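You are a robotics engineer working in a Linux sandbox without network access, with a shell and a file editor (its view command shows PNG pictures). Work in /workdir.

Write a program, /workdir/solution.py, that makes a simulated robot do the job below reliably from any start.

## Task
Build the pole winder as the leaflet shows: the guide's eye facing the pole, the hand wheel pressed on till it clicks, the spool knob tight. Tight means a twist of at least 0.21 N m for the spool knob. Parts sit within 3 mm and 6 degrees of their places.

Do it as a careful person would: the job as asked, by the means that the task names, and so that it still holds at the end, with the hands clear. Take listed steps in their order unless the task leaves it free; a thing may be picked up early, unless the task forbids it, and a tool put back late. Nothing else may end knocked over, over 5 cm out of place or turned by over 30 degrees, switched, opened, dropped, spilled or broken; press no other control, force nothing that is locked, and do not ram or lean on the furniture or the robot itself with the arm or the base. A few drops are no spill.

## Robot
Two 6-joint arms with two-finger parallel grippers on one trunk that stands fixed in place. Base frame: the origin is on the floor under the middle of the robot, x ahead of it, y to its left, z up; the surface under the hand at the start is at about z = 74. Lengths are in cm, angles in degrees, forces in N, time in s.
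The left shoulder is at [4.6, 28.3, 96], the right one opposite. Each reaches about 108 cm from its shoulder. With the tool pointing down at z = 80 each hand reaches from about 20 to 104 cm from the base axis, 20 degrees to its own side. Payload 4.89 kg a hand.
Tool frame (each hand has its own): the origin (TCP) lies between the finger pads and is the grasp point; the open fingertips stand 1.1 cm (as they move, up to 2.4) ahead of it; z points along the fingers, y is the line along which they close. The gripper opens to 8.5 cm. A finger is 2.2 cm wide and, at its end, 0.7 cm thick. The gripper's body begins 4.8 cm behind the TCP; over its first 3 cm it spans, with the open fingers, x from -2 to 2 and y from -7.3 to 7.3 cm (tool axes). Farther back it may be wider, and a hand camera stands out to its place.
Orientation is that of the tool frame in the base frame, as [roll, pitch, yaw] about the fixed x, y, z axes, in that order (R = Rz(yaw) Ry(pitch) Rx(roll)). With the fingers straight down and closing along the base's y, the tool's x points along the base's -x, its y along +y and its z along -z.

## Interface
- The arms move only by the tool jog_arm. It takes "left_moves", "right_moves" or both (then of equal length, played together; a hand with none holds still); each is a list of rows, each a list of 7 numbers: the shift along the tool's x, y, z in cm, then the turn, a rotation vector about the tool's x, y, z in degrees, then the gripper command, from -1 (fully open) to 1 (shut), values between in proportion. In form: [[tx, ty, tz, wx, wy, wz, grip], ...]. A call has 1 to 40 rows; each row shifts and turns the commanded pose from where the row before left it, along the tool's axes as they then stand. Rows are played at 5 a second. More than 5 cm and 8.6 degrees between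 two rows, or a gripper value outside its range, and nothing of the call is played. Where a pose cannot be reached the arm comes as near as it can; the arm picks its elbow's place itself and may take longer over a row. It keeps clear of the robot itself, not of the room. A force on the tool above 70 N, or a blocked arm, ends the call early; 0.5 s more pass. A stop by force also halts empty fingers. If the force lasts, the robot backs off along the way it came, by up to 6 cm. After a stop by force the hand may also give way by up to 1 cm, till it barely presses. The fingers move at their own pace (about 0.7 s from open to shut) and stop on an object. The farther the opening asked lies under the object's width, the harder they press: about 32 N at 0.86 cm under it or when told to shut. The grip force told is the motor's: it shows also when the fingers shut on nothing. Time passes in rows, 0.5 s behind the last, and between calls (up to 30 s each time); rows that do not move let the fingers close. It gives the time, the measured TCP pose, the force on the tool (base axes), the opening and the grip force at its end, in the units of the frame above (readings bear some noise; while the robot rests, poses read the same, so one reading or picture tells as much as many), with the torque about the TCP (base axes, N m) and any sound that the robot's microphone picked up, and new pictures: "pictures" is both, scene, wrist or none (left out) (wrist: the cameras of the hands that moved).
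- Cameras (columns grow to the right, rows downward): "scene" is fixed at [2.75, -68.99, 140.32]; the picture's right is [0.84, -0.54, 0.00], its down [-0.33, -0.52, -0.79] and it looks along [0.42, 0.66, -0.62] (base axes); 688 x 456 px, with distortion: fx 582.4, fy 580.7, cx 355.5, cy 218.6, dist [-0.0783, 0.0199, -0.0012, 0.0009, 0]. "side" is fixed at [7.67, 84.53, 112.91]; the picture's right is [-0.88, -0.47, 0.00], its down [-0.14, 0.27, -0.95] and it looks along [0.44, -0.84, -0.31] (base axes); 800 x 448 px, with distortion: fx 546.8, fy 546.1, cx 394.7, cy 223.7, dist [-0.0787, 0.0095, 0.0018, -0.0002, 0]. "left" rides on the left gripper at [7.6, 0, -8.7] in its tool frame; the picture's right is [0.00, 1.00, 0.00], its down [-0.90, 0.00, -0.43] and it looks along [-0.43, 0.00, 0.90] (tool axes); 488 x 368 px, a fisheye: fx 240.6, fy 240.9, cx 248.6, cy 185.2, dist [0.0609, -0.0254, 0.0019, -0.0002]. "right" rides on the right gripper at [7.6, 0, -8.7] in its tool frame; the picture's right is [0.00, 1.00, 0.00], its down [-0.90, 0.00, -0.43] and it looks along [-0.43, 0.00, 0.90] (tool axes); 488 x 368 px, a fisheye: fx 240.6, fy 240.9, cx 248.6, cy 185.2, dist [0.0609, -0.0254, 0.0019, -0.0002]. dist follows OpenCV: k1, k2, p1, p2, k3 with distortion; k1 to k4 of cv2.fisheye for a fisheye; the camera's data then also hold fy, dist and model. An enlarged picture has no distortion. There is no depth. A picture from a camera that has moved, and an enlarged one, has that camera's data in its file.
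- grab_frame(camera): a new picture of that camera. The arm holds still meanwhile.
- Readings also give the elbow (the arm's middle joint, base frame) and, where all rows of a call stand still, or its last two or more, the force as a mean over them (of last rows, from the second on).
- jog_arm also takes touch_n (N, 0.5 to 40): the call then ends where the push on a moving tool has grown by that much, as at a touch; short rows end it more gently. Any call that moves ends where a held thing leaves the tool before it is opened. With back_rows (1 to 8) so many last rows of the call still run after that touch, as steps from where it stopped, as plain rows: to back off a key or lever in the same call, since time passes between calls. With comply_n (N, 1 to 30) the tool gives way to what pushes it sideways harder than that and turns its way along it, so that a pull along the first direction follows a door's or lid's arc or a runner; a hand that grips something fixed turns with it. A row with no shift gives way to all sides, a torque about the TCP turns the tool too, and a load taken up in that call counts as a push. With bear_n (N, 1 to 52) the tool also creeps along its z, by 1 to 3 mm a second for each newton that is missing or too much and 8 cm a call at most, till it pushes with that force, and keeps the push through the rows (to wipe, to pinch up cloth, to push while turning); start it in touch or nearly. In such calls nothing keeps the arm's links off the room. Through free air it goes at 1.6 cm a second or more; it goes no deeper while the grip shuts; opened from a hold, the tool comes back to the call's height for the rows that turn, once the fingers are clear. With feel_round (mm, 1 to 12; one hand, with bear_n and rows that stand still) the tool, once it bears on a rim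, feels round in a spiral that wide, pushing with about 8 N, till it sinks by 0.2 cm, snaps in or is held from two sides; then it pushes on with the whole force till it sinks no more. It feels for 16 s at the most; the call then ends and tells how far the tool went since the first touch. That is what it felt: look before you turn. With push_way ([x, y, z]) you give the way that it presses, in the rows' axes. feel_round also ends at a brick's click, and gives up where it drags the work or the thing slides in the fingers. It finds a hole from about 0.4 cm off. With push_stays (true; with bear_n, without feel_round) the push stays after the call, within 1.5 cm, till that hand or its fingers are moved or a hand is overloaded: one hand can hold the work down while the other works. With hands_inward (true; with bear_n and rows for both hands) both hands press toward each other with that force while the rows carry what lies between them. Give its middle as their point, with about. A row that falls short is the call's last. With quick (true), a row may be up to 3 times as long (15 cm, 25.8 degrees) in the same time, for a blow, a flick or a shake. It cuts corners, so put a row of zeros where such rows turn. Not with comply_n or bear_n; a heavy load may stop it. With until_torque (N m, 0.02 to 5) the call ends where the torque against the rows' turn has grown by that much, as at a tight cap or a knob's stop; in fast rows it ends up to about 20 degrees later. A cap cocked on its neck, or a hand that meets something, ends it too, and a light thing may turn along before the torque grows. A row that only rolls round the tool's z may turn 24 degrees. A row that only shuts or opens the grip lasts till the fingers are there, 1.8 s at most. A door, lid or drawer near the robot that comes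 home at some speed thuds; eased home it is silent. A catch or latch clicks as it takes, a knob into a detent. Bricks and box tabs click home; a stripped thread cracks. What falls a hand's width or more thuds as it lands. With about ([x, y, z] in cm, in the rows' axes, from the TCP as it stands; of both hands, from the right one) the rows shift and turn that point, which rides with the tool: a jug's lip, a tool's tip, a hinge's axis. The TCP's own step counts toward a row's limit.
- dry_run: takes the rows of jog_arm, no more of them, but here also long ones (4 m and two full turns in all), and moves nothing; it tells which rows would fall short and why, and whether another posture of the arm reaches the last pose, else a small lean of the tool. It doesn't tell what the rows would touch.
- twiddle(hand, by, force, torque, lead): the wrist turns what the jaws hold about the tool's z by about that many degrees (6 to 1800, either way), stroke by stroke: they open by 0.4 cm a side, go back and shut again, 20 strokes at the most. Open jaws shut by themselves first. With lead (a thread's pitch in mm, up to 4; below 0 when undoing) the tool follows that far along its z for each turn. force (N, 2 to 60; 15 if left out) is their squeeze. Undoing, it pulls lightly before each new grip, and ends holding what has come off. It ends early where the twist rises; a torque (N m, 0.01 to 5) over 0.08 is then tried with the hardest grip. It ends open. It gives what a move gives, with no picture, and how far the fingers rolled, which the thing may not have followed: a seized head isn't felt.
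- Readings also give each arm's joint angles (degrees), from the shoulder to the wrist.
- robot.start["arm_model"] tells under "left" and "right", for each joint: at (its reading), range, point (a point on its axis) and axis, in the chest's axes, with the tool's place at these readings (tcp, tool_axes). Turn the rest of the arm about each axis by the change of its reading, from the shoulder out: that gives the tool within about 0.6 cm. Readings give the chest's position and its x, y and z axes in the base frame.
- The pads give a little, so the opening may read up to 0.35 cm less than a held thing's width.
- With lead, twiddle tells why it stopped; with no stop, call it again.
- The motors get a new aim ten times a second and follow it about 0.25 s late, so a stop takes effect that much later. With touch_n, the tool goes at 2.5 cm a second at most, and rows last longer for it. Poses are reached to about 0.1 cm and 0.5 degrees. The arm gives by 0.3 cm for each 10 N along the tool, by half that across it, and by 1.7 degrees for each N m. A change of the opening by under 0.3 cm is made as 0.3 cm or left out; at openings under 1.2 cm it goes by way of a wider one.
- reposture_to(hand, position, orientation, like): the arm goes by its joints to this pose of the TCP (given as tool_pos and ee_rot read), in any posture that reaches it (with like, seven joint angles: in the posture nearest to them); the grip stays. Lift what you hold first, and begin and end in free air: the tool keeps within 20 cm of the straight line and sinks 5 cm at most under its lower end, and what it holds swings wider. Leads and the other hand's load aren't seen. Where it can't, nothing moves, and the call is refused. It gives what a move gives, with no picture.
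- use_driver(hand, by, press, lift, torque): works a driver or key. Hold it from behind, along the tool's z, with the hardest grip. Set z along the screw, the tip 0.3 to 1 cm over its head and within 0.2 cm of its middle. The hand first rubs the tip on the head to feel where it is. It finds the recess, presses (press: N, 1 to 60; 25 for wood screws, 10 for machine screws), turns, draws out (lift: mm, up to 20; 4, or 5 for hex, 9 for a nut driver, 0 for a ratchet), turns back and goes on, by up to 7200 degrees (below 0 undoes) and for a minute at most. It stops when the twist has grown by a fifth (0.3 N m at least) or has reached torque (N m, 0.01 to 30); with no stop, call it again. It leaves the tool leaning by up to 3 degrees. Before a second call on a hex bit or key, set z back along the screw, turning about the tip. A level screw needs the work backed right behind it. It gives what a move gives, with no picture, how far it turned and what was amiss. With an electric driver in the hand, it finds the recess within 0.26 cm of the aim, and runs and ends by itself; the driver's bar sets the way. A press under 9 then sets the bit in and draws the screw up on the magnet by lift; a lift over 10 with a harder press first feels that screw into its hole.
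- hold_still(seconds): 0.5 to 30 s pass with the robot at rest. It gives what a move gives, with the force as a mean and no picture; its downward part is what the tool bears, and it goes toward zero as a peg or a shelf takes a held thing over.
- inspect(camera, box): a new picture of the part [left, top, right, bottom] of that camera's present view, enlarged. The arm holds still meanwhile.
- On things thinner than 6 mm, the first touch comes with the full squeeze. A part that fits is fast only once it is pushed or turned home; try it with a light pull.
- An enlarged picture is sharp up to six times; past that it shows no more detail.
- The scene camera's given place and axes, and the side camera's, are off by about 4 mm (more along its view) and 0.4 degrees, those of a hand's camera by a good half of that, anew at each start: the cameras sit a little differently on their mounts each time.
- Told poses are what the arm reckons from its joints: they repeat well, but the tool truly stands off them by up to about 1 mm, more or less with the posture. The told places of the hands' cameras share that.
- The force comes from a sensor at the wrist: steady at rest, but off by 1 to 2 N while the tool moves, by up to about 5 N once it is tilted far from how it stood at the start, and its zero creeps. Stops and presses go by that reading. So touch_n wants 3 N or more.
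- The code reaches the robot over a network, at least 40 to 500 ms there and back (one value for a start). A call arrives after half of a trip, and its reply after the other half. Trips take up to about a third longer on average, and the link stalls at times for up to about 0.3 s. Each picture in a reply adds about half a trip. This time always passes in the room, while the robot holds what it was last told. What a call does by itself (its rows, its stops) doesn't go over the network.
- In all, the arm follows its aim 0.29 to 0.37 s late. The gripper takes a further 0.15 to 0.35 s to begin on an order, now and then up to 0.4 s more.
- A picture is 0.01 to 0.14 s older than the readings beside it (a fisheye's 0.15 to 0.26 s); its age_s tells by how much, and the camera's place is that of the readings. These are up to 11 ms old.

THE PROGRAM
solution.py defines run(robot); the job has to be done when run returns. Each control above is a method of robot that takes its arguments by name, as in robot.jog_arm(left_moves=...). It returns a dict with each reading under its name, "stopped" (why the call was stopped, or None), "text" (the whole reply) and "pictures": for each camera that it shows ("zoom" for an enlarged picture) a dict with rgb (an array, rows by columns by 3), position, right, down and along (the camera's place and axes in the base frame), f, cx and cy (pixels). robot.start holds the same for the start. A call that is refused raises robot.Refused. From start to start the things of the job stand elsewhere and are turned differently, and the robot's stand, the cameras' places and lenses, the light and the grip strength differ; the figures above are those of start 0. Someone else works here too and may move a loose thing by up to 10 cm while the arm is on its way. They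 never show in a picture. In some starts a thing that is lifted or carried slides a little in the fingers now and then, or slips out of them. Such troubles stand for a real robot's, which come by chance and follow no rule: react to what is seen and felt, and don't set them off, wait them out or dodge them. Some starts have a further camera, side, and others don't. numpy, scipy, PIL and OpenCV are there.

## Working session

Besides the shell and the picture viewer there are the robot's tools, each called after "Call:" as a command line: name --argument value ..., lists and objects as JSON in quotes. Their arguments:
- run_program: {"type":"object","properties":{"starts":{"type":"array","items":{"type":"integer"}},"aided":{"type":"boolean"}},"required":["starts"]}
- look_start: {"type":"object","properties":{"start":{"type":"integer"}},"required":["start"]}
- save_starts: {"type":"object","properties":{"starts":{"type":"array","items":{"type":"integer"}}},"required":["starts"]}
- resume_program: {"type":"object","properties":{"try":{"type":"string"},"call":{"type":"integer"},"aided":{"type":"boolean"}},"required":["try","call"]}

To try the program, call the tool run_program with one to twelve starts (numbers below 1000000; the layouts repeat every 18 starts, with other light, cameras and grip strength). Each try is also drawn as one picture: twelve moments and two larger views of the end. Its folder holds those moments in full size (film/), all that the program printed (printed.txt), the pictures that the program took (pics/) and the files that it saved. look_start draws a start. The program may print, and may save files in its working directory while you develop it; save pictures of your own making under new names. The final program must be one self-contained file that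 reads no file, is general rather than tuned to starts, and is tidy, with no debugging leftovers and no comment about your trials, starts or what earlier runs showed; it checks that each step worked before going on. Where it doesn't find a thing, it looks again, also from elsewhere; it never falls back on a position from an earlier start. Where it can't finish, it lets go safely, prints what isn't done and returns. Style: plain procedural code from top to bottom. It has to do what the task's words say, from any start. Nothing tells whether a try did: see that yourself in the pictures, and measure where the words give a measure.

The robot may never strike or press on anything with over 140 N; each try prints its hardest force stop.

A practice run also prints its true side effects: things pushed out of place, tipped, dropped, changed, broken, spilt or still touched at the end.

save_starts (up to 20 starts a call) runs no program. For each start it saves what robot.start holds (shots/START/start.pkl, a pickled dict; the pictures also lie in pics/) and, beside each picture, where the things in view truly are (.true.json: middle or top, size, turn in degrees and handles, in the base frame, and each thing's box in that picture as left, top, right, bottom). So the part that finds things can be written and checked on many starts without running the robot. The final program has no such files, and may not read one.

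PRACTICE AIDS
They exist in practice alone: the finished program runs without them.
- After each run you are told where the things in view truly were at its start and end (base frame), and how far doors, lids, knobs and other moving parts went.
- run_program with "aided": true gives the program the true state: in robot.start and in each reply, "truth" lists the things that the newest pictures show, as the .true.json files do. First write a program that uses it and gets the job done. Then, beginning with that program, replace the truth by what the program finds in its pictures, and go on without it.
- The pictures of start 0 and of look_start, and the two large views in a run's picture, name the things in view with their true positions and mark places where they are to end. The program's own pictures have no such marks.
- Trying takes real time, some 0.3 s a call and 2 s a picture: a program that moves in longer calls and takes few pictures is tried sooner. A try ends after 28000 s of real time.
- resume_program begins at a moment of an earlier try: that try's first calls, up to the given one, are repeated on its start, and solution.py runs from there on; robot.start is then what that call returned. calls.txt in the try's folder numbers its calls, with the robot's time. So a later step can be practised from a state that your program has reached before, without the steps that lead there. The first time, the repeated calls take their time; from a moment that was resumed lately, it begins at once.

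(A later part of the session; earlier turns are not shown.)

```bash
cd /workdir && cat src/g_plan.py
```

```text
# ---------------------------------------------------------------- keeping clear of things

TOUCHING = 100.0


def other_hand(hand):
    return HANDS[1 - HANDS.index(hand)]


def balls_at(hand, joints, carried):
    """For a stack of joint angles: balls that cover the arm and these balls that ride with the tool."""
    tools, arm = arm_at(hand, joints)
    riding = np.tile(carried, (len(tools), 1, 1))
    riding[..., :3] = carried[:, :3] @ tools[:, :3, :3].transpose(0, 2, 1) + tools[:, None, :3, 3]
    return np.concatenate([arm, riding], axis=1)


def carried_by(hand):
    """Balls in the tool frame that cover the gripper as it is now and what it holds."""
    balls = hand_balls(opening(hand))
    if hand in held:
        shape = shape_named(held[hand]["name"])
        points = apply(held[hand]["seat"], np.vstack([shape["skin"][::2, :3], shape["edges"][::4, :3]]))
        balls = np.vstack([balls, np.column_stack([points, np.zeros(len(points))])])
    return balls


def arm_solids(hand):
    balls = balls_at(hand, joints_for(hand, tool(hand)[None]), hand_balls(opening(hand)))[0]
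    return np.array([rod(BLACK, r, (z - r, z + r), x, y) for x, y, z, r in balls if r > 1.2])


def side_wall(hand):
    """How far out to its side an arm may go: a little past the board's end, for furniture may stand beyond."""
    side, board = side_of(hand), things.get("board", pose(turn=-90 * Z))
    shoulder = apply(inverse(board), SHOULDER * [1, side, 1])
    limit = max(SHAPES["board"]["size"][0] / 2 + 19, 17 - side * shoulder[0])
    return np.array([box(SLATE, (-side * limit, -side * 300), 300, 300)]), board


def obstacles(hand, *skipped):
    """What this arm must not touch, as (solids, pose). Till it is found, the leaflet may be anywhere behind
    the board."""
    table = level["board"] - BOARD_THICK
    room = [box(SLATE, 300, 300, (0, table)), box(BLACK, (-20, 19), 62, (0, 82)), box(BLACK, (-20, 11), 12, (0, 170))]
    fixed = [(np.array([solid]), np.eye(4)) for solid in room]
    fixed += [side_wall(hand), (arm_solids(other_hand(hand)), np.eye(4))]
    if "board" not in things:
        return fixed + [(np.array([box(SLATE, (35, 300), 300, (0, table + 27))]), np.eye(4))]
    board = things["board"]
    if "leaflet" in things:
        leaflet = np.array([box(WHITE, 22, 15.5, (-12, 0.5))]), things["leaflet"]
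    else:
        leaflet = np.array([box(WHITE, 38, (0, 30), (-12, 0))]), board @ pose((0, 16, -BOARD_THICK), LEAFLET_LEAN * X)
    wall = np.array([box(WHITE, 300, (40, 300), (0, 300))]), board
    return fixed + [leaflet, wall, (SHAPES["board"]["solids"], board), *others_than(*skipped)]


def crowding(balls, about, berth=0.3):
    """For a stack of sets of balls: a cost that grows as they come near the obstacles about them."""
    flat = balls.reshape(-1, 4)
    wanted = berth + 0.5 * flat[:, 3]
    cost = np.zeros(len(balls))
    for solids, T in about:
        local = apply(inverse(T), flat[:, :3])
        low, high = (solids[:, :3] - solids[:, 3:6]).min(0), (solids[:, :3] + solids[:, 3:6]).max(0)
        near = np.maximum(low - local, local - high).max(1) < flat[:, 3] + wanted
        room, each = distance(local[near], solids) - flat[near, 3], np.zeros(len(flat))
        each[near] = np.maximum(1 - room / wanted[near], 0) ** 2 + TOUCHING * (room < 0.05 + 0.12 * flat[near, 3])
        cost += each.reshape(balls.shape[:2]).max(1)
    return cost


def pose_costs(hand, tools, carried, about, berth=0.3):
    """For a stack of tool poses: how awkward each is for the arm; infinite if out of reach or touching something."""
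    joints = joints_for(hand, tools)
    room = joint_room(joints)
    cost = np.where(room > 0, np.maximum(1 - room / 20, 0) ** 2, np.inf)
    if (room > 0).any():
        cost[room > 0] += crowding(balls_at(hand, joints[room > 0], carried), about, berth)
    return np.where(cost < TOUCHING, cost, np.inf)


def has_room(hand, tools, width, *skipped):
    """Whether the hand, opened so far, would touch nothing in any of these poses."""
    tight = hand_balls(width) * [1, 1, 1, 0.85]
    return np.isfinite(pose_costs(hand, np.array(tools), tight, obstacles(hand, *skipped))).all()


def route(hand, goal):
    """Tool poses that lead to the goal, by even turns of the joints and as high as need be; None if none do."""
    tools = np.array([tool(hand), goal])
    ends = joints_for(hand, tools)
    if np.isnan(ends).any() or joint_room(ends)[1] < 0:
        return None
    about = obstacles(hand)
    out = np.linalg.norm(tools[:, :2, 3] - SHOULDER[:2] * [1, side_of(hand)], axis=1)
    routes = []
    for height in level["board"] + np.array([16, 21, 27, 34, 42, 0]):
        raised = ends - np.degrees(np.maximum(height - tools[:, 2, 3], 0) / out)[:, None] * [0, 1, 0, 1, 0, 0]
        stops = [ends[0], *raised, ends[1]]
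        joints = np.vstack([np.linspace(a, b, int(np.abs((b - a) / [1, 1, 1, 2, 2, 4]).max() / 1.2) + 2)[1:]
                            for a, b in zip(stops, stops[1:])])
        cost = crowding(balls_at(hand, joints, carried_by(hand)), about, 2.5)
        if np.all(cost[np.argmax(cost < TOUCHING):] < TOUCHING) and not (routes and height == level["board"]):
            routes.append((cost.sum() + 0.06 * len(joints), len(routes), joints))
    return arm_at(hand, min(routes)[2])[0] if routes else None


# ---------------------------------------------------------------- choosing how to take and bring a part

# The lines along which the fingers may close on a part, the best first: a point, a direction and the width there.
GRIP_LINES = {
    "upright": [((0, 0, 8.0), Y, 5.6), ((0, 0, 6.8), X, 2.2)],
    "pan": [((x, 0, 1.5), Y, 5.6) for x in (0, 4, -4)],
    "bearing": [((0, 0, 1.0), X, 2.94), ((1.3, 0, 1.09), Y, 3.38)],
    "pole": [((0, 0, z), Y, 5.0) for z in (0.2, -3)],
    "keeper": [((0, 0, 0.8), Y, 5.6), ((0, 0, 0.8), X, 2.2)],
    "wheel": [((0, 0, 2.25), Y, 5.56)],
    "pad": [((0, 0, 0.75), Y, 4.0)],
    "spool": [((0, 0, 4.4), Y, 4.4)],
    "knob": [((0, 0, 1.15), Y, 3.14)],
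    "guide": [((0, 0, 6.2), Y, 1.6), ((0, 0, 3.8), X, 1.6)],
}
# Further lines, good only for getting a fallen part out of a tight spot.
ODD_LINES = {
    "upright": [*[((0, y, z), X, 2.2) for y in (0, 2.1) for z in (0.7, 3.7)], ((0, 2.1, 6.5), X, 2.2),
                ((0, 2.05, 9.1), X, 2.2), ((0, 2.03, 9.0), Y, 1.53), ((0, 0, 0.8), Y, 5.6), ((0, 0, 4.5), Y, 5.6)],
    "pan": [((7.3, 0, 1.5), Y, 5.6), ((0, 2.75, 1.5), Y, 0.1)],
    "keeper": [((0, 2, 0.8), X, 2.2)],
    "spool": [((0, 0, 2.7), Y, 3.94)],
    "guide": [((0, 0, 6.2), X, 1.6), ((0, 0, 3.8), Y, 1.6), ((0, 0, 1.0), X, 1.6), ((0, 0, 1.0), Y, 1.6)],
}
ODD = 6.0           # what it costs to use one of these
# Where on a finger's pad that line may end: how far from the fingertip, and how far beside the pad's middle.
ON_PAD = [(1.6, 0), (1.0, 0), (0.55, 0), (0.25, 0), (0.25, -0.85), (0.25, 0.85)]
SLACK = 1.2         # how much wider than a part the fingers open
HOVER = 9.0         # from how far back the hand looks at a part that it is about to take
STAND_OFF = 1.5     # how far a held part waits before its seat while it is looked at
RETREAT = 5.0       # how far the hand draws back from a part that it has let go


def grips_of(kind):
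    """The ways to hold a part: tool poses in its own frame, with the width and a cost for each."""
    shape = SHAPES[kind]
    if "grips" not in shape:
        grips = []
        lines = [(0.7 * rank, *entry) for rank, entry in enumerate(GRIP_LINES[kind])]
        for cost, point, across, width in lines + [(ODD, *entry) for entry in ODD_LINES.get(kind, ())]:
            for y, swing, (depth, aside) in product((across, -across), range(0, 360, 15), ON_PAD):
                z = apply(pose(turn=swing * across), -Z)
                T = pose(point + (depth - fingertip(width)) * z + aside * np.cross(y, z))
                T[:3, :3] = np.column_stack([np.cross(y, z), y, z])
                if crowding(hand_balls(width + 0.4)[None], [(shape["solids"], inverse(T))])[0] < TOUCHING:
                    grips.append((T, width, cost + 0.5 / depth + 2 * abs(aside)))
        shape["grips"] = [np.array(column) for column in zip(*grips)]
    return shape["grips"]


def likenesses(kind):
    """The turns that leave a part as it was."""
    shape = SHAPES[kind]
    turns = [pose(turn=yaw * Z) for yaw in range(0, 360, shape["spin"] or 15)]
    if kind in ("keeper", "pad", "spool"):
        turns += [T @ pose(2 * shape["middle"], OVER) for T in turns]
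    return np.array(turns)


def access(hand, name, T, way=Z, lift=6.0, retreat=HOVER, odd=False):
    """For each grip on a part at T: the least cost, and the likeness that gives it.

    The open hand must be free to come and go by retreat along its fingers, the shut one by lift along way.
    odd tells which of the odd grips may be used.
    """
    about = obstacles(hand, name)
    grips, widths, costs = grips_of(kind_of(name))
    turns = likenesses(kind_of(name))
    tools = (T @ turns)[:, None] @ grips
    tilt = np.degrees(np.arccos(np.clip(-tools[..., 2, 2], -1, 1)))
    across = np.maximum(-side_of(hand) * (tools[..., 1, 3] - 20 * tools[..., 1, 2]), 0)
    cost = np.where((tilt < 66) & ((costs < ODD) | odd), (tilt / 35) ** 2 + (across / 40) ** 2, np.inf)
    for width in set(widths):
        for back, out in ((0, 0), (2, 0), (4, 0), (retreat, 0), (0, 0.01), (0, lift / 2), (0, lift)):
            able = np.isfinite(cost) & (widths == width)
            fingers = hand_balls(width + (0.1 if out else SLACK))
            cost[able] += pose_costs(hand, shifted(tools[able] @ pose(-back * Z), out * way), fingers, about) / 2
    able = np.isfinite(cost)
    if able.any():
        sight = np.linspace((7.6, 0, -8.7, 0), (0, 0, 5, 0), 12)
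        joints = joints_for(hand, shifted(tools[able], lift * way))
        cost[able] += crowding(balls_at(hand, joints, sight)[:, -12:], about).clip(max=1)
    return cost.min(0), turns[cost.argmin(0)]


def best_carry(kind, takes, puts, straight=False):
    """The best hand and grip that suit both ends of a carry, given each hand's access there; None if none do."""
    grips, widths, costs = grips_of(kind)
    costs = np.where(straight & ((grips[:, 2, 2] > -0.99) | (np.abs(grips[:, 0, 3]) > 0.1)), np.inf, costs)
    totals = {hand: costs + takes[hand][0] + puts[hand][0] for hand in puts}
    hand = min(totals, key=lambda hand: totals[hand].min())
    k = totals[hand].argmin()
    if np.isinf(totals[hand][k]):
        return None
    return dict(hand=hand, width=widths[k], cost=totals[hand][k], grip=grips[k], take=takes[hand][1][k],
                put=puts[hand][1][k])


def spare_places(name, near):
    """Poses in which a part could stand on a free spot of the board, the likeliest to serve first."""
    shape, others = shape_named(name), others_than(name)
    spots = apply(things["board"], [(x, y, 1) for x in range(-38, 39, 2) for y in range(-11, 12, 2)])
    room = np.min([distance(apply(inverse(T), spots), solids) for solids, T in others_than()], axis=0)
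    merit = np.minimum(room - shape["size"][:2].min() / 2, 4) - 0.1 * np.linalg.norm(spots - near, axis=1)
    best = []
    for _ in range(7):
        best.append(spots[merit.argmax()])
        merit[np.linalg.norm(spots - best[-1], axis=1) < 7] = -np.inf
    for turn in [turn for turn in shape["usual"] + shape["fallen"] if turn in (FLAT, ON_BACK, ON_SIDE)]:
        for yaw, spot in product((0,) if shape["spin"] == 0 and turn == FLAT else (0, 90, 180, 270, 45, 135), best):
            T = pose((*spot[:2], 0), yaw * Z) @ resting(shape, turn, level["board"])
            skin_balls = np.column_stack([apply(T, shape["skin"][:, :3]), np.full(len(shape["skin"]), 0.6)])
            if crowding(skin_balls[None], others)[0] < TOUCHING:
                yield T


def plan_carry(name, goal, way, depth, hands, odd=False):
    """How to bring a part to its goal or, where no grip suits both ends, to a "spare" place from which one does.
    A fallen part may first be laid down in such a way that it can be set upright. None if there is no way."""
    kind, straight = kind_of(name), name == "knob"
    takes = {hand: access(hand, name, things[name], odd=odd) for hand in HANDS}
    puts = {hand: access(hand, name, goal, way, depth + STAND_OFF, RETREAT) for hand in hands}
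    direct = best_carry(kind, takes, puts, straight)
    if direct or not all(any(np.isfinite(cost).any() for cost, _ in ends.values()) for ends in (takes, puts)):
        return direct
    totals = {hand: takes[hand][0] + grips_of(kind)[2] for hand in HANDS}
    useful = {hand: np.isfinite(total) & (total <= np.sort(total)[:60].max()) for hand, total in totals.items()}
    plans = []
    for spare in spare_places(name, (goal[:3, 3] + middle_of(name)) / 2):
        there = {hand: access(hand, name, spare, odd=useful[hand]) for hand in HANDS}
        first, second = best_carry(kind, takes, there), best_carry(kind, there, puts, straight)
        if first and not second and max(things[name][2, 2], spare[2, 2]) < 0.5:
            first["cost"] += 5
            upright = pose((*spare[:2, 3], level["board"]))
            second = best_carry(kind, there, {hand: access(hand, name, upright) for hand in HANDS})
        if first and second:
            plans.append(dict(first, spare=spare, cost=first["cost"] + second["cost"]))
        if len(plans) == 10:
            break
    return min(plans, key=lambda plan: plan["cost"], default=None)
```

```bash
cd /workdir && ls runs | tail -20; sed -n 270,345p runs/032_start189/calls.txt | cut -c1-260
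```

```text
030_start176
030_start177
030_start178
030_start179
030_start180
030_start181
031_start174
032_start182
032_start183
032_start184
032_start185
032_start186
032_start187
032_start188
032_start189
032_start190
032_start191
032_start192
032_start193
033_start189
270 852.2 s inspect
271 852.4 s inspect
272 860.0 s jog_arm
273 864.3 s jog_arm
274 875.3 s jog_arm
275 875.4 s inspect
276 879.7 s jog_arm
277 890.7 s jog_arm
278 890.8 s inspect
279 894.5 s jog_arm
280 898.0 s jog_arm
281 900.5 s jog_arm
282 901.9 s jog_arm
283 903.7 s jog_arm
284 906.2 s jog_arm
285 910.5 s jog_arm
286 921.3 s jog_arm
287 921.3 s inspect
288 925.1 s jog_arm
289 928.6 s jog_arm
290 930.7 s jog_arm
291 932.2 s jog_arm
292 934.1 s jog_arm
293 936.6 s jog_arm
294 940.9 s jog_arm
295 952.2 s jog_arm
296 952.2 s inspect
297 955.9 s jog_arm
298 959.1 s jog_arm
299 961.1 s jog_arm
300 962.5 s jog_arm
301 965.0 s jog_arm
302 970.2 s jog_arm
303 970.3 s inspect
304 975.6 s jog_arm
305 980.6 s jog_arm
306 980.7 s inspect
307 980.8 s inspect
308 980.9 s inspect
309 991.4 s jog_arm
310 994.1 s jog_arm
311 996.5 s jog_arm
312 998.2 s jog_arm
313 999.9 s jog_arm
314 1001.6 s jog_arm
315 1003.3 s jog_arm
316 1008.6 s jog_arm
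317 1010.5 s jog_arm
318 1012.9 s jog_arm
319 1013.0 s inspect
320 1013.1 s inspect
321 1022.2 s jog_arm
322 1037.3 s jog_arm
323 1037.4 s inspect
324 1041.1 s jog_arm
325 1044.6 s jog_arm
326 1046.5 s jog_arm
327 1049.0 s jog_arm
328 1052.6 s jog_arm
329 1052.6 s inspect
330 1058.0 s jog_arm
331 1063.9 s jog_arm
332 1064.0 s inspect
333 1064.1 s inspect
334 1064.2 s inspect
335 1078.8 s jog_arm
336 1085.1 s jog_arm
337 1087.0 s jog_arm
338 1089.5 s jog_arm
339 1089.5 s inspect
340 1089.7 s inspect
341 1089.8 s inspect
342 1100.5 s jog_arm
343 1105.6 s jog_arm
344 1138.8 s jog_arm
345 1138.9 s inspect
```

```bash
cd /workdir && cat dev/build.py dev/ed.py; cat dev/hook.py | head -150
```

```text
import sys,glob,pickle,base64,re
# usage: build.py final | dev [stop_at] [state.pkl]
src=''.join(open(f).read() for f in sorted(glob.glob('src/*.py')))
if sys.argv[1]=='final':open('solution.py','w').write(src);sys.exit()
stop=sys.argv[2] if len(sys.argv)>2 else '';res=''
if len(sys.argv)>3:
    st=pickle.load(open(sys.argv[3],'rb'))[0];st['n']=int(sys.argv[3].split('/')[-1][:3])
    st['lens']={h:dict(p,rgb=p['rgb']*0) for h,p in pickle.load(open('shots/0/start.pkl','rb'))['pictures'].items() if h in('left','right')}
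    import numpy as np
    for p in st['lens'].values():p['rgb']=np.zeros((368,488,0),np.uint8)
    res=base64.b64encode(pickle.dumps(st)).decode();print('resume at call',st['n'])
open('solution.py','w').write(src+f'\nSTOP_AT={stop!r}\nBIAS={__import__("os").environ.get("BIAS","dict()")}\nRESUME={res!r}\nDROP={float(__import__("os").environ.get("DROP",0))}\n'+open('dev/hook.py').read())
def sub(f,*pairs):
    p='/workdir/'+(f if '/' in f else __import__('glob').glob(f'/workdir/src/{f}_*.py')[0][9:]);s=open(p).read()
    for a,b in zip(pairs[::2],pairs[1::2]):
        assert s.count(a)==1,(f,s.count(a),a[:60]);s=s.replace(a,b)
    open(p,'w').write(s)
def fn(f,name,new):
    """replace top-level function name by text new"""
    import re
    p='/workdir/'+(f if '/' in f else __import__('glob').glob(f'/workdir/src/{f}_*.py')[0][9:]);s=open(p).read()
    m=re.search(r'^def %s\(.*?(?=^\S|\Z)'%name,s,re.S|re.M);assert m,name
    s=s[:m.start()]+(new.strip('\n')+'\n\n\n' if new.strip() else '')+s[m.end():];open(p,'w').write(s)

# ================= dev hook
import pickle as _pk, time as _time, os as _os, traceback as _tb
np.set_printoptions(precision=2,suppress=True,linewidth=200)
_D=dict(n=0,truth={},first={},depth=0,img=0)
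_LOG=open('log.txt','w')
def log(*a):
    print('%3d %5.0f'%(_D['n'],reading.get('time',0)),*a,file=_LOG,flush=True)
_call=call
def call(control,**k):
    r=_call(control,**k);_D['n']+=1
    if r.get('truth'):_D['truth']=r['truth']
    if _D.get('sl') and _D['sl'][0] in held:
        h,g,w=_D['sl'];f=load(h);_D['tr'].append('%.2f:%.0f/%.0f'%((in_hand(h)-g)[:3,3]@w,f@w,np.linalg.norm(f-(f@w)*w)))
    if control!='inspect':
        h='left' if 'left_moves' in k or k.get('hand')=='left' else 'right'
        opt={a:b for a,b in k.items() if not a.endswith('_moves') and a not in('push_way','hand')}
        F=np.array(r[h+'_wrist_force'])
        extra=[x for x in r if not x.startswith(('left_','right_','chest','hardest press','stops so','stopped in')) and 'joints allow' not in x and x not in('time','stopped','text','pictures','truth')]
        st=(r['stopped'] or '').split('; the commanded')[0].replace('the force on the tool changed by as much as was asked','touch').replace('stopped in row ','').replace(' (%s hand)'%h,'')
        if (st and not(st.endswith('touch') and k.get('touch_n')==8)) or extra or np.linalg.norm(F)>22 or 'bear_n' in k or control!='jog_arm':
            log('   .',h[0],control if control!='jog_arm' else '',*opt.values(),'F',F.round(0),'w',r[h+'_width'],st,{x[-24:]:r[x] for x in extra} or '')
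    return r
def draw(tag,pics,items):
    for j,p in enumerate(pics):
        im=np.ascontiguousarray(p['rgb'][...,::-1]).copy()
        for (sh,T,oth),col in zip(items,[(0,255,0),(255,0,255),(0,255,255)]):
            pts,_=seen_edges(sh,T,p,oth)
            if len(pts):
                for u in project(p,apply(T,pts)):cv2.circle(im,(int(u[0]*8),int(u[1]*8)),7,col,-1,cv2.LINE_AA,3)
        _os.makedirs('dbg',exist_ok=True);cv2.imwrite('dbg/%03d_%s_%d.jpg'%(_D['n'],tag.replace(' ',''),j),im,[1,90])
def d6(A,B):
    D=inverse(A)@B;return np.r_[D[:3,3],turn_of(D)]
def lean(pics):return [{k:v for k,v in p.items() if k not in('slopes','soft','edges')} for p in pics]
def keep(tag,*x):
    _os.makedirs('dbg',exist_ok=True);_pk.dump((dict(things=dict(things),fitted=list(fitted),held={h:dict(v) for h,v in held.items()},mount=dict(mount),skew=dict(skew),level=dict(level),order=dict(order),last_seen=dict(last_seen),fastened=list(fastened),reading={k:v for k,v in reading.items() if k not in('pictures','truth')}),*x),open('dbg/%03d_%s.pkl'%(_D['n'],tag.replace(' ','')),'wb'))
_picture=picture
def picture(hand,points):
    p=_picture(hand,points);_D['last']=p;return p
_candidates=candidates
def candidates(name,pics,middle,radius,fallen=False,guesses=()):
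    t=_time.process_time();c=_candidates(name,pics,middle,radius,fallen,guesses)
    if c:
        m=apply(c[0][1],shape_named(name)['middle']);rival=[q for q,T in c if np.linalg.norm(apply(T,shape_named(name)['middle'])-m)>2]
        log('cand',name,'q %.2f/%.2f'%(c[0][0],rival[0] if rival else 0),m.round(1),'r',radius,'tilt %.0f'%angle(c[0][1][:3,2],Z),'fallen' if fallen else '','%.0fs'%(_time.process_time()-t))
    else:log('cand',name,'nothing')
    if not c or c[0][0]<CONVINCING or fallen:
        _D['img']+=1
        if _D['img']<16:keep('cand'+name,lean(pics),middle,radius,fallen)
    return c
_calibrate=calibrate
def calibrate(pics):
    q=_calibrate(pics);log('calibrate %.2f'%q,len(pics),level['board'].round(2),*[np.r_[d6(np.eye(4),mount[h]),skew[h]] for h in HANDS]);return q
_last_look=last_look
def last_look(hand,name):
    was=things[name];q=_last_look(hand,name);p=[_D['last']];sh=shape_named(name)
    log('  last_look q %.2f'%q,d6(was,things[name]));draw('look'+name,p,[(sh,things[name],others_than(name))]);return q
_best_fit=best_fit
def best_fit(*a):
    T,q=_best_fit(*a);_D['q']=q;return T,q
_refit=refit
def refit(name,pics,spread,screens=(),starts=()):
    was=things[name];sh=shape_named(name);o=others_than(name)+list(screens)
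    if not screens:keep('refit'+name,lean(pics))
    ok=_refit(name,pics,spread,screens,starts);d=d6(was,things[name])
    if not screens or _D['q']<.55 or abs(d[:3]).max()>.15 or abs(d[3:]).max()>.8:log('  refit',name,'' if ok else 'NO','q %.2f'%_D['q'],d)
    if not screens:draw('placed'+name,pics,[(sh,things[name],o)])
    return ok
_sight_held=sight_held
def sight_held(hand,pics,*a):
    was=held[hand]['seat'];name=held[hand]['name'];sh=shape_named(name)
    if not a:keep('sight'+name,hand,lean(pics))
    _sight_held(hand,pics,*a);D=held[hand]['seat']@inverse(was);support=place_of(name)['support']
    if a and held[hand]['seat'] is was:return
    log('  SLIP' if a else '  sight','q %.2f'%quality(sh,in_hand(hand),pics,others_than()),len(pics),'slip',np.r_[D[[0,1,2],3],turn_of(D)[1]],'w',opening(hand))
    draw('sight'+name,pics,[(sh,in_hand(hand),others_than()),(shape_named(support),things[support],others_than(support)+[(sh['solids'],in_hand(hand))])])
_slide_in=slide_in
def slide_in(hand,goal,way,*a,**k):
    _D['sl']=(hand,goal,way);_D['tr']=[];ok=_slide_in(hand,goal,way,*a,**k);_D['sl']=None
    if len(_D['tr'])>3 or not ok:log('   trace',*_D['tr'][1:])
    log('  slide_in',ok,d6(goal,in_hand(hand)) if hand in held else '');return ok
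_plan_carry=plan_carry
def plan_carry(name,*a,**k):
    t=_time.process_time();p=_plan_carry(name,*a,**k)
    if not p:keep("noplan"+name)
    log('PLAN',name,p and (p['hand'],'w',float(p['width']),'cost %.1f'%p['cost'],'tilt %.0f'%angle((things[name]@p['take']@p['grip'])[:3,2],-Z),'SPARE' if 'spare' in p else ''),'%.0fs'%(_time.process_time()-t));return p
_travel=travel
def travel(hand,goal):
    n=_D['n'];ok=_travel(hand,goal)
    if not ok:log('  travel failed' if n!=_D['n'] else '  no route',hand,goal[:3,3].round(0))
    return ok
_holds=holds
def holds(hand,width):
    ok=_holds(hand,width)
    if not ok:log('   NOT holding',opening(hand),reading[hand+'_gripper_force'])
    return ok
_close_on=close_on
def close_on(hand,grasp,width,*a,**k):
    ok=_close_on(hand,grasp,width,*a,**k)
    if not ok or not fitted:log('  close_on',ok,'w',opening(hand),reading[hand+'_gripper_force'])
    return ok
_tpe=tell_pole_ends
def tell_pole_ends():
    was=things['pole'];global quality;_q=quality;qs=[]
    def quality(*a,**k):qs.append(_q(*a,**k));return qs[-1]
    _tpe();quality=_q;log('  pole ends',np.array(qs),'FLIPPED' if was[:3,2]@things['pole'][:3,2]<0 else '')
_search=search
def search(name,near):
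    log('SEARCH',name,near.round(1));ok=_search(name,near)
    k=kind_of(name);tr=[(t['centre'],t['tilt']) for t in _D['truth'] if k in t['name']] if isinstance(_D['truth'],list) else ''
    log('  found' if ok else '  NOT found',middle_of(name).round(1) if ok else '','z axis',things[name][:3,2].round(2) if ok else '','true',*tr);return ok
_put_aside=put_aside
def put_aside(hand):
    log('PUT ASIDE');keep('aside',hand);return _put_aside(hand)
_steady=steady
def steady(hand,name):
    ok=_steady(hand,name)
    if not ok:log('STEADY failed');keep('steady',hand)
    return ok
_sor=slide_off_rail
def slide_off_rail(name):
    log('OFF RAIL');_sor(name)
_insert=insert
def insert(hand,place):
    n=held[hand]['name']
    if n in BIAS:
        log('BIAS',n);place=dict(place,pose=pose(BIAS.pop(n))@place['pose'])
    return _insert(hand,place)
_take=take
def take(name,plan,good):
    ok=_take(name,plan,good);h=plan['hand']
    if 'rng' not in _D:
        _D['rng']=np.random.default_rng(int(abs(mount['left'][0,3])*1e7));_D['drop']=[n for n in PARTS if _D['rng'].random()<DROP];log('will drop',_D['drop']) if DROP else 0
    if ok and name in _D['drop']:
        _D['drop'].remove(name);r=_D['rng'];a=r.uniform(0,6.28);T=tool(h).copy();T[:3,:3]=pose(turn=r.uniform(5,25)*np.array([np.cos(a),np.sin(a),0]))[:3,:3]@T[:3,:3]
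        move(h,[T]);set_opening(h,held[h]['width']+1);set_opening(h,0);log('DROPPED',name);return not has_lost(h)
    return ok
_fit_part=fit_part
def fit_part(name):
    if name in fitted:return True
    keep('step'+name)
    if name==STOP_AT:return False
    ok=_fit_part(name);log('DONE' if ok else 'FAILED',name,np.round(offset(name,place_of(name)),2) if name in things else '');return ok
_run=run
def run(robot):
    global build
    try:
        if RESUME:
            st=_pk.loads(__import__('base64').b64decode(RESUME));_D['n']=st['n']
            things.update(st['things']);fitted.extend(st['fitted']);held.update(st['held']);mount.update(st['mount']);skew.update(st.get('skew',{h:np.zeros(6) for h in HANDS}));level.update(st['level']);order.update(st['order']);last_seen.update(st.get('last_seen',{}));fastened.extend(st.get('fastened',[]))
```

```bash
cd /workdir && ls runs/033_start189; cat runs/033_start189/printed.txt | cut -c1-400; for f in runs/0{24,26,27,30}_start*/log.txt; do n=$(awk '/PLAN pad/{p=1} /DONE pad|FAILED pad/{p=0} p' $f | grep -c 'NOT holding\|close_on False'); t=$(grep 'PLAN pad' $f | wc -l); tl=$(grep 'cand pad' $f | head -1 | grep -o 'tilt [0-9]*'); echo "$f plans $t troubles $n $tl"; done
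```

```text
a.png
calls.txt
film
film.png
pics
printed.txt
solution.py
{'left_width': 3.81, 'left_gripper_force': 0.7, 'left_tool_pos': [29.44, 17.56, 77.15], 'left_ee_rot': [163.2, -2.0, 161.7], 'stopped': 'stopped in row 4 (left hand): the held thing left the tool; the commanded pose is now the measured one'}
3.81 8.9
[{'name': 'felt brake pad', 'centre': [29.3, 18.2, 75.2], 'size': [4.0, 4.0, 1.0], 'yaw': 171.0, 'tilt': 22, 'foot_top_z': [73.8, 76.5]}]
runs/024_start128/log.txt plans 1 troubles 0 tilt 0
runs/024_start129/log.txt plans 1 troubles 0 tilt 0
runs/024_start132/log.txt plans 1 troubles 0 tilt 0
runs/024_start133/log.txt plans 1 troubles 0 tilt 0
runs/024_start134/log.txt plans 1 troubles 0 tilt 0
runs/024_start135/log.txt plans 2 troubles 0 tilt 26
runs/024_start140/log.txt plans 1 troubles 3 tilt 23
runs/024_start142/log.txt plans 0 troubles 0 
runs/024_start143/log.txt plans 1 troubles 0 tilt 0
runs/026_start152/log.txt plans 1 troubles 0 tilt 0
runs/026_start153/log.txt plans 1 troubles 0 tilt 26
runs/026_start154/log.txt plans 1 troubles 0 tilt 0
runs/026_start155/log.txt plans 1 troubles 0 tilt 0
runs/026_start156/log.txt plans 0 troubles 0 tilt 0
runs/026_start157/log.txt plans 1 troubles 3 tilt 26
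runs/026_start158/log.txt plans 1 troubles 0 tilt 23
runs/026_start159/log.txt plans 1 troubles 0 tilt 0
runs/026_start160/log.txt plans 3 troubles 1 tilt 29
runs/027_start161/log.txt plans 1 troubles 0 tilt 0
runs/027_start162/log.txt plans 2 troubles 1 tilt 0
runs/027_start163/log.txt plans 2 troubles 1 tilt 20
runs/027_start164/log.txt plans 5 troubles 4 tilt 0
runs/027_start165/log.txt plans 1 troubles 0 tilt 2
runs/027_start166/log.txt plans 1 troubles 0 tilt 0
runs/027_start167/log.txt plans 1 troubles 0 tilt 19
runs/027_start168/log.txt plans 2 troubles 1 tilt 0
runs/027_start169/log.txt plans 0 troubles 0 tilt 0
runs/030_start170/log.txt plans 1 troubles 0 tilt 0
runs/030_start171/log.txt plans 3 troubles 1 tilt 26
runs/030_start172/log.txt plans 1 troubles 0 tilt 0
runs/030_start173/log.txt plans 1 troubles 0 tilt 0
runs/030_start174/log.txt plans 3 troubles 3 tilt 0
runs/030_start175/log.txt plans 2 troubles 1 tilt 26
runs/030_start176/log.txt plans 1 troubles 0 tilt 23
runs/030_start177/log.txt plans 1 troubles 0 tilt 0
runs/030_start178/log.txt plans 1 troubles 0 tilt 29
runs/030_start179/log.txt plans 1 troubles 0 tilt 0
runs/030_start180/log.txt plans 1 troubles 0 tilt 0
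runs/030_start181/log.txt plans 1 troubles 0 tilt 19
```

```bash
cd /workdir && for s in 030_start171 030_start174 030_start175 030_start176 030_start178 030_start181 026_start157; do echo "== $s"; awk '/PLAN pad/{p=1} p; /DONE pad|FAILED pad/{p=0}' runs/$s/log.txt | cut -c1-200 | head -34; done
```

```text
== 030_start171
276   840 PLAN pad ('left', 'w', 4.0, 'cost 2.2', 'tilt 14', '') 6s
278   850   last_look q 0.85 [ 0.04  0.02 -0.06 -2.63  2.21  2.26]
281   860    . l  F [ 1. -1.  1.] w 3.64 4: the held thing left the tool 
282   861    . l  F [ 2. -1.  0.] w 3.53 6: the held thing left the tool 
282   861    NOT holding 3.53 0.1
284   866 SEARCH pad [29.9 18.  74.9]
288   874 cand pad q 0.80/0.00 [29.6 18.  75.2] r 20 tilt 24 fallen 4s
292   888 cand pad q 0.90/0.18 [29.6 18.  75.3] r 3 tilt 24 fallen 4s
292   888   found [29.6 18.  75.3] z axis [-0.4  -0.01  0.92] true
293   898 PLAN pad ('left', 'w', 4.0, 'cost 2.3', 'tilt 16', '') 9s
295   912   last_look q 0.90 [-0.11 -0.05 -0.04 -5.4  10.93 -4.19]
296   916 PLAN pad ('left', 'w', 4.0, 'cost 3.0', 'tilt 21', '') 9s
298   930   last_look q 0.89 [ 0.01 -0.02 -0.02 -0.25 -0.72 -0.44]
301   940    . l  F [ 1. -0.  2.] w 3.67 4: the held thing left the tool 
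309   960   sight q 0.60 2 slip [ 0.57  0.04 -0.11 -9.26] w 3.6
311   977   slide_in True [ 0.03 -0.06 -0.19 -0.18 -0.03  0.04]
316   981   refit pad  q 0.88 [-0.01 -0.06 -0.04 -0.13  0.41  0.  ]
316   981 DONE pad [-0.04  0.06  0.43]
== 030_start174
278  1001 PLAN pad ('left', 'w', 4.0, 'cost 1.4', 'tilt 0', '') 9s
280  1014   last_look q 0.89 [-0.09  0.04 -0.   -0.    0.    0.11]
283  1025    . l  F [-2. -1. -0.] w 3.8 4: the held thing left the tool 
283  1025    NOT holding 3.8 1.1
285  1030   close_on False w 5.24 0.0
286  1034 PLAN pad ('left', 'w', 4.0, 'cost 1.4', 'tilt 0', '') 8s
288  1046   last_look q 0.89 [ 0.05 -0.   -0.    0.    0.    0.07]
291  1057    . l  F [-1. -0. -0.] w 3.72 4: the held thing left the tool 
292  1059    . l  F [-1. -1. -1.] w 3.52 5: the held thing left the tool 
292  1059    NOT holding 3.52 0.0
294  1064 SEARCH pad [44. 45. 75.]
298  1073 cand pad q 0.85/0.09 [44.  44.9 75.4] r 20 tilt 1 fallen 5s
302  1088 cand pad q 0.90/-0.00 [44.  44.9 75.4] r 3 tilt 0 fallen 3s
302  1088   found [44.  44.9 75.5] z axis [-0. -0.  1.] true
307  1106 PLAN pad ('left', 'w', 4.0, 'cost 1.3', 'tilt 0', '') 7s
309  1118   last_look q 0.90 [-0.03 -0.   -0.    0.   -0.   -0.04]
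320  1149   sight q 0.65 2 slip [-0.06 -0.14  0.15 -0.42] w 3.56
322  1165   slide_in True [-0.   -0.08 -0.27 -0.15 -0.07 -0.2 ]
327  1171   refit pad  q 0.89 [-0.03  0.01  0.04  0.23 -0.01 -0.  ]
327  1171 DONE pad [0.04 0.03 0.23]
== 030_start175
289   922 PLAN pad ('left', 'w', 4.0, 'cost 1.7', 'tilt 15', '') 10s
291   936   last_look q 0.88 [ 0.06  0.05 -0.16 -0.42  1.72  1.77]
294   945    . l  F [-0. -0.  0.] w 3.8 4: the held thing left the tool 
295   947    . l  F [0. 0. 0.] w 3.46 8: the held thing left the tool 
295   947    NOT holding 3.46 0.0
297   952 SEARCH pad [39.4 18.9 75. ]
301   960 cand pad q 0.75/0.14 [39.  18.6 75.3] r 20 tilt 25 fallen 5s
305   973 cand pad q 0.91/0.19 [39.  18.6 75.3] r 3 tilt 25 fallen 4s
305   973   found [39.  18.6 75.3] z axis [-0.42 -0.    0.91] true
306   983 PLAN pad ('left', 'w', 4.0, 'cost 1.5', 'tilt 13', '') 8s
308   995   last_look q 0.88 [ 0.04  0.05 -0.17 -0.92  1.16  1.2 ]
319  1022   sight q 0.66 2 slip [ 0.36 -0.09  0.05 -2.69] w 3.53
322  1041   slide_in True [ 0.01  0.   -0.25  0.12  0.14  0.01]
326  1046   refit pad  q 0.87 [ 0.13  0.   -0.06  0.81 -4.84  0.01]
326  1046 DONE pad [-0.06  0.13  4.91]
== 030_start176
269   793 PLAN pad ('left', 'w', 4.0, 'cost 1.6', 'tilt 14', '') 7s
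271   805   last_look q 0.86 [ 0.06  0.07 -0.14 -0.89 -2.14 -2.13]
282   834   sight q 0.72 2 slip [ 0.11 -0.08 -0.19  1.08] w 3.61
284   846    . l  8 F [1. 1. 1.] w 3.61 15: the held thing left the tool 
289   857    trace 2.06:-0/1 1.93:-0/0 1.80:0/0 1.68:0/0 1.51:-0/0 -0.34:0/1
289   857   slide_in True [-0.04  0.07 -0.34 -0.16 -0.   -0.2 ]
294   861   refit pad  q 0.90 [-0.01 -0.02  0.03 -0.08 -0.2   0.  ]
294   861 DONE pad [0.03 0.02 0.22]
== 030_start178
361  1226 PLAN pad ('left', 'w', 4.0, 'cost 2.9', 'tilt 13', '') 8s
363  1238   last_look q 0.88 [ 0.05 -0.   -0.11  2.56 -1.98  1.88]
370  1258   no route right [ 36.   9. 102.]
374  1263   sight q 0.72 2 slip [-0.   -0.14  0.02  2.39] w 3.63
376  1277   slide_in True [-0.02  0.04 -0.23  0.1  -0.13 -0.25]
381  1282   refit pad  q 0.90 [ 0.02 -0.    0.06 -0.3  -0.59  0.  ]
381  1282 DONE pad [0.06 0.02 0.66]
== 030_start181
279   962 PLAN pad ('left', 'w', 4.0, 'cost 1.5', 'tilt 19', '') 9s
281   974   last_look q 0.82 [-0.05  0.02 -0.04 -2.01  2.05  2.11]
292  1003   sight q 0.67 2 slip [-0.   -0.18  0.09 -2.28] w 3.55
294  1016    . l  8 F [-0. -2.  0.] w 3.55 13: the held thing left the tool 
299  1028    trace 2.91:0/1 2.79:-0/1 2.65:-0/0 2.48:-0/1 2.40:-0/1 -0.31:-0/0
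299  1028   slide_in True [ 0.01 -0.08 -0.31  0.06  0.18  0.18]
304  1033   refit pad  q 0.90 [-0.02 -0.01  0.06  0.38  0.07  0.  ]
304  1033 DONE pad [0.06 0.02 0.39]
== 026_start157
267   829 PLAN pad ('left', 'w', 4.0, 'cost 1.8', 'tilt 15', '') 6s
269   839   last_look q 0.88 [ 0.03 -0.05 -0.18 -0.92 -0.23 -0.27]
280   870   sight q 0.61 2 slip [-0.03  0.07 -0.06  4.23] w 3.44
282   879    . l  8 F [ 1. -2.  3.] w 3.39 10: the held thing left the tool 
282   879    NOT holding 3.39 5.0
282   879    NOT holding 3.39 5.0
282   879    trace 4.16:2/3
282   879   slide_in False [-0.03  0.16  4.16  0.1  -0.21 -0.06]
282   879    NOT holding 3.39 5.0
287   884   refit pad  q 0.88 [ 0.04 -0.02  0.06 -0.03 -0.13  0.01]
287   884 DONE pad [0.06 0.04 0.14]
```

```bash
cd /workdir && cat > solution.py <<'EOF'
import numpy as np
from scipy.spatial.transform import Rotation as R
def run(robot):
    def show(tag,r):
        t=[(x['centre'],x['tilt']) for x in r.get('truth',[]) if 'pad' in x['name']]
        print(tag,r['time'],r['left_width'],r['left_gripper_force'],r['left_tool_pos'][2],np.round(r['left_wrist_force'],0).tolist(),(r['stopped'] or '')[11:52],t);return r
    r=show('start',robot.start)
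    up=R.from_euler('xyz',r['left_ee_rot'],degrees=True).as_matrix().T@[0,0,1]
    for w in (3.5,3.3,3.1,3.5):
        g=1-2*w/8.5;z=[[0.]*6+[g]]
        r=show('close %.1f'%w,robot.jog_arm(left_moves=z*4))
        r=show(' again',robot.jog_arm(left_moves=z*4))
        for _ in range(3):r=show(' hold',robot.hold_still(seconds=.5))
        z0=r['left_tool_pos'][2]
        r=show(' lift',robot.jog_arm(left_moves=[[*map(float,.5*up),0.,0.,0.,g]]*4+z*3,pictures='wrist'))
        for _ in range(2):r=show(' hold',robot.hold_still(seconds=.5))
        d=r['left_tool_pos'][2]-z0
        r=show(' down',robot.jog_arm(left_moves=[[*map(float,-d/6*up),0.,0.,0.,g]]*6+z*3))
        r=show(' open',robot.jog_arm(left_moves=[[0.]*6+[1-2*5.2/8.5]]*6,pictures='wrist'))
EOF
```

```text
(no output)
```

Call:
resume_program --try "030_start174" --call 282 --aided true

```text
start 174: the program ran to its end; ended at 1104 s after 40 calls; force stops 0; side effects: none; picture: runs/034_start174/film.png
truly, at the start (base frame, cm): winder base middle [49.3, 9.0, 79.8], turned -95.0 degrees; drip pan middle [66.5, 2.5, 75.9], turned -90.0 degrees; upright middle [67.1, -13.3, 80.3], turned 144.0 degrees; bearing middle [55.3, -11.8, 76.0], turned 76.0 degrees; keeper middle [45.9, -16.6, 75.6], turned 151.0 degrees; upright middle [67.7, -33.1, 80.3], turned -54.0 degrees; bearing middle [57.7, -32.2, 76.0], turned 11.0 degrees; keeper middle [56.4, -21.2, 75.6], turned -110.0 degrees; wrapped pole middle [65.8, 32.3, 77.9], turned 0.0 degrees; felt brake pad middle [44.0, 45.1, 75.4], turned -36.0 degrees; twine spool middle [42.0, 34.1, 77.6], turned -164.0 degrees; twine guide middle [53.5, 28.5, 79.3], turned -90.0 degrees; hand wheel middle [50.9, -35.0, 76.3], turned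 -113.0 degrees; spool knob middle [55.8, 45.2, 75.7], turned -158.0 degrees; winder board middle [55.0, 6.0, 74.4], turned -90.0 degrees; pole rest middle [65.5, 33.0, 75.7], turned -90.0 degrees
truly, at the end (base frame, cm): winder base middle [49.4, 9.2, 79.8], turned -96.0 degrees; drip pan middle [53.0, 8.9, 78.5], turned -96.0 degrees; upright middle [54.2, 20.2, 81.1], turned 84.0 degrees; bearing middle [54.1, 20.3, 84.4], turned 84.0 degrees; keeper middle [54.2, 20.3, 86.2], turned 84.0 degrees; upright middle [51.8, -2.6, 81.1], turned -96.0 degrees; bearing middle [51.9, -2.6, 84.4], turned 84.0 degrees; keeper middle [51.8, -2.7, 86.2], turned -96.0 degrees; wrapped pole middle [52.9, 8.2, 84.8], turned -6.0 degrees; felt brake pad middle [44.0, 45.0, 75.4], turned -41.0 degrees; twine spool middle [42.0, 34.1, 77.6], turned -164.0 degrees; twine guide middle [53.5, 28.5, 79.3], turned -90.0 degrees; hand wheel middle [51.5, -6.1, 84.8], turned -6.0 degrees; spool knob middle [55.8, 45.2, 75.7], turned -158.0 degrees; pole rest middle [65.5, 33.0, 75.7], turned -90.0 degrees; teal squeeze bottle middle [57.5, 26.5, 52.1], turned -90.0 degrees
], 0)]
 hold 1034.8 3.6 3.3 79.38 [-2.0, -1.0, -1.0]  [([44.0, 45.0, 77.4], 0)]
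 hold 1036.2 3.6 3.8 79.38 [-2.0, -0.0, -1.0]  [([44.0, 45.0, 77.4], 0)]
 down 1039.1 3.6 4.0 77.37 [-1.0, -2.0, 0.0]  [([44.0, 45.1, 75.4], 0)]
 open 1041.9 5.2 0.1 77.37 [-1.0, -2.0, 0.0]  [([44.0, 45.1, 75.4], 0)]
close 3.3 1044.6 3.48 5.9 77.41 [-1.0, -2.0, 1.0]  [([44.0, 45.1, 75.4], 0)]
 again 1046.6 3.48 5.8 77.41 [-1.0, -2.0, 1.0]  [([44.0, 45.1, 75.4], 0)]
 hold 1048.0 3.48 5.3 77.41 [-1.0, -2.0, 1.0]  [([44.0, 45.1, 75.4], 0)]
 hold 1049.5 3.48 5.6 77.41 [-1.0, -2.0, 1.0]  [([44.0, 45.1, 75.4], 0)]
 hold 1050.9 3.48 5.6 77.41 [-1.0, -2.0, 1.0]  [([44.0, 45.1, 75.4], 0)]
 lift 1053.5 3.48 5.6 79.36 [-1.0, -1.0, -1.0]  [([44.0, 45.0, 77.3], 0)]
 hold 1055.2 3.48 5.1 79.36 [-1.0, -1.0, -2.0]  [([44.0, 45.0, 77.3], 0)]
 hold 1056.6 3.48 5.7 79.36 [-1.0, -2.0, -2.0]  [([44.0, 45.0, 77.3], 0)]
 down 1059.5 3.48 5.3 77.47 [-1.0, -1.0, -0.0]  [([44.0, 45.0, 75.5], 0)]
 open 1062.2 5.24 0.1 77.47 [-1.0, -1.0, -0.0]  [([44.0, 45.0, 75.4], 0)]
close 3.1 1065.6 3.32 9.3 77.51 [-1.0, -1.0, 2.0]  [([44.0, 45.0, 75.4], 0)]
 again 1067.5 3.32 9.3 77.51 [-0.0, -1.0, 2.0]  [([44.0, 45.0, 75.4], 0)]
 hold 1068.9 3.32 9.0 77.51 [-1.0, -1.0, 2.0]  [([44.0, 45.0, 75.4], 0)]
 hold 1070.3 3.32 9.3 77.51 [-1.0, -1.0, 2.0]  [([44.0, 45.0, 75.4], 0)]
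 hold 1071.8 3.32 9.5 77.51 [-0.0, -1.0, 2.0]  [([44.0, 45.0, 75.4], 0)]
 lift 1074.3 3.32 10.1 79.42 [-1.0, -1.0, -1.0]  [([44.0, 45.0, 77.3], 0)]
 hold 1076.0 3.32 9.4 79.42 [-1.0, -1.0, -1.0]  [([44.0, 45.0, 77.3], 0)]
 hold 1077.5 3.32 9.1 79.42 [-1.0, -1.0, -1.0]  [([44.0, 45.0, 77.3], 0)]
 down 1080.4 3.32 9.0 77.56 [-0.0, -2.0, -1.0]  [([44.0, 45.0, 75.4], 0)]
 open 1083.3 5.2 0.1 77.56 [-0.0, -2.0, -0.0]  [([44.0, 45.0, 75.4], 0)]
close 3.5 1085.8 3.6 4.2 77.6 [-0.0, -2.0, 1.0]  [([44.0, 45.0, 75.4], 0)]
 again 1087.7 3.6 3.9 77.6 [-1.0, -2.0, 1.0]  [([44.0, 45.0, 75.4], 0)]
 hold 1089.2 3.6 3.3 77.6 [-1.0, -2.0, 1.0]  [([44.0, 45.0, 75.4], 0)]
 hold 1090.7 3.6 3.8 77.6 [-0.0, -2.0, 1.0]  [([44.0, 45.0, 75.4], 0)]
 hold 1092.2 3.6 3.3 77.6 [-1.0, -1.0, 1.0]  [([44.0, 45.0, 75.4], 0)]
 lift 1094.7 3.6 3.5 79.52 [-1.0, -2.0, -0.0]  [([44.0, 45.0, 77.3], 0)]
 hold 1096.4 3.6 3.7 79.52 [-1.0, -2.0, -0.0]  [([44.0, 45.0, 77.3], 0)]
 hold 1097.9 3.6 3.5 79.51 [-1.0, -2.0, -0.0]  [([44.0, 45.0, 77.3], 0)]
 down 1100.8 3.6 3.4 77.62 [-1.0, -2.0, 0.0]  [([44.0, 45.0, 75.4], 0)]
 open 1103.5 5.2 0.0 77.63 [-1.0, -2.0, 0.0]  [([44.0, 45.0, 75.4], 0)]
```

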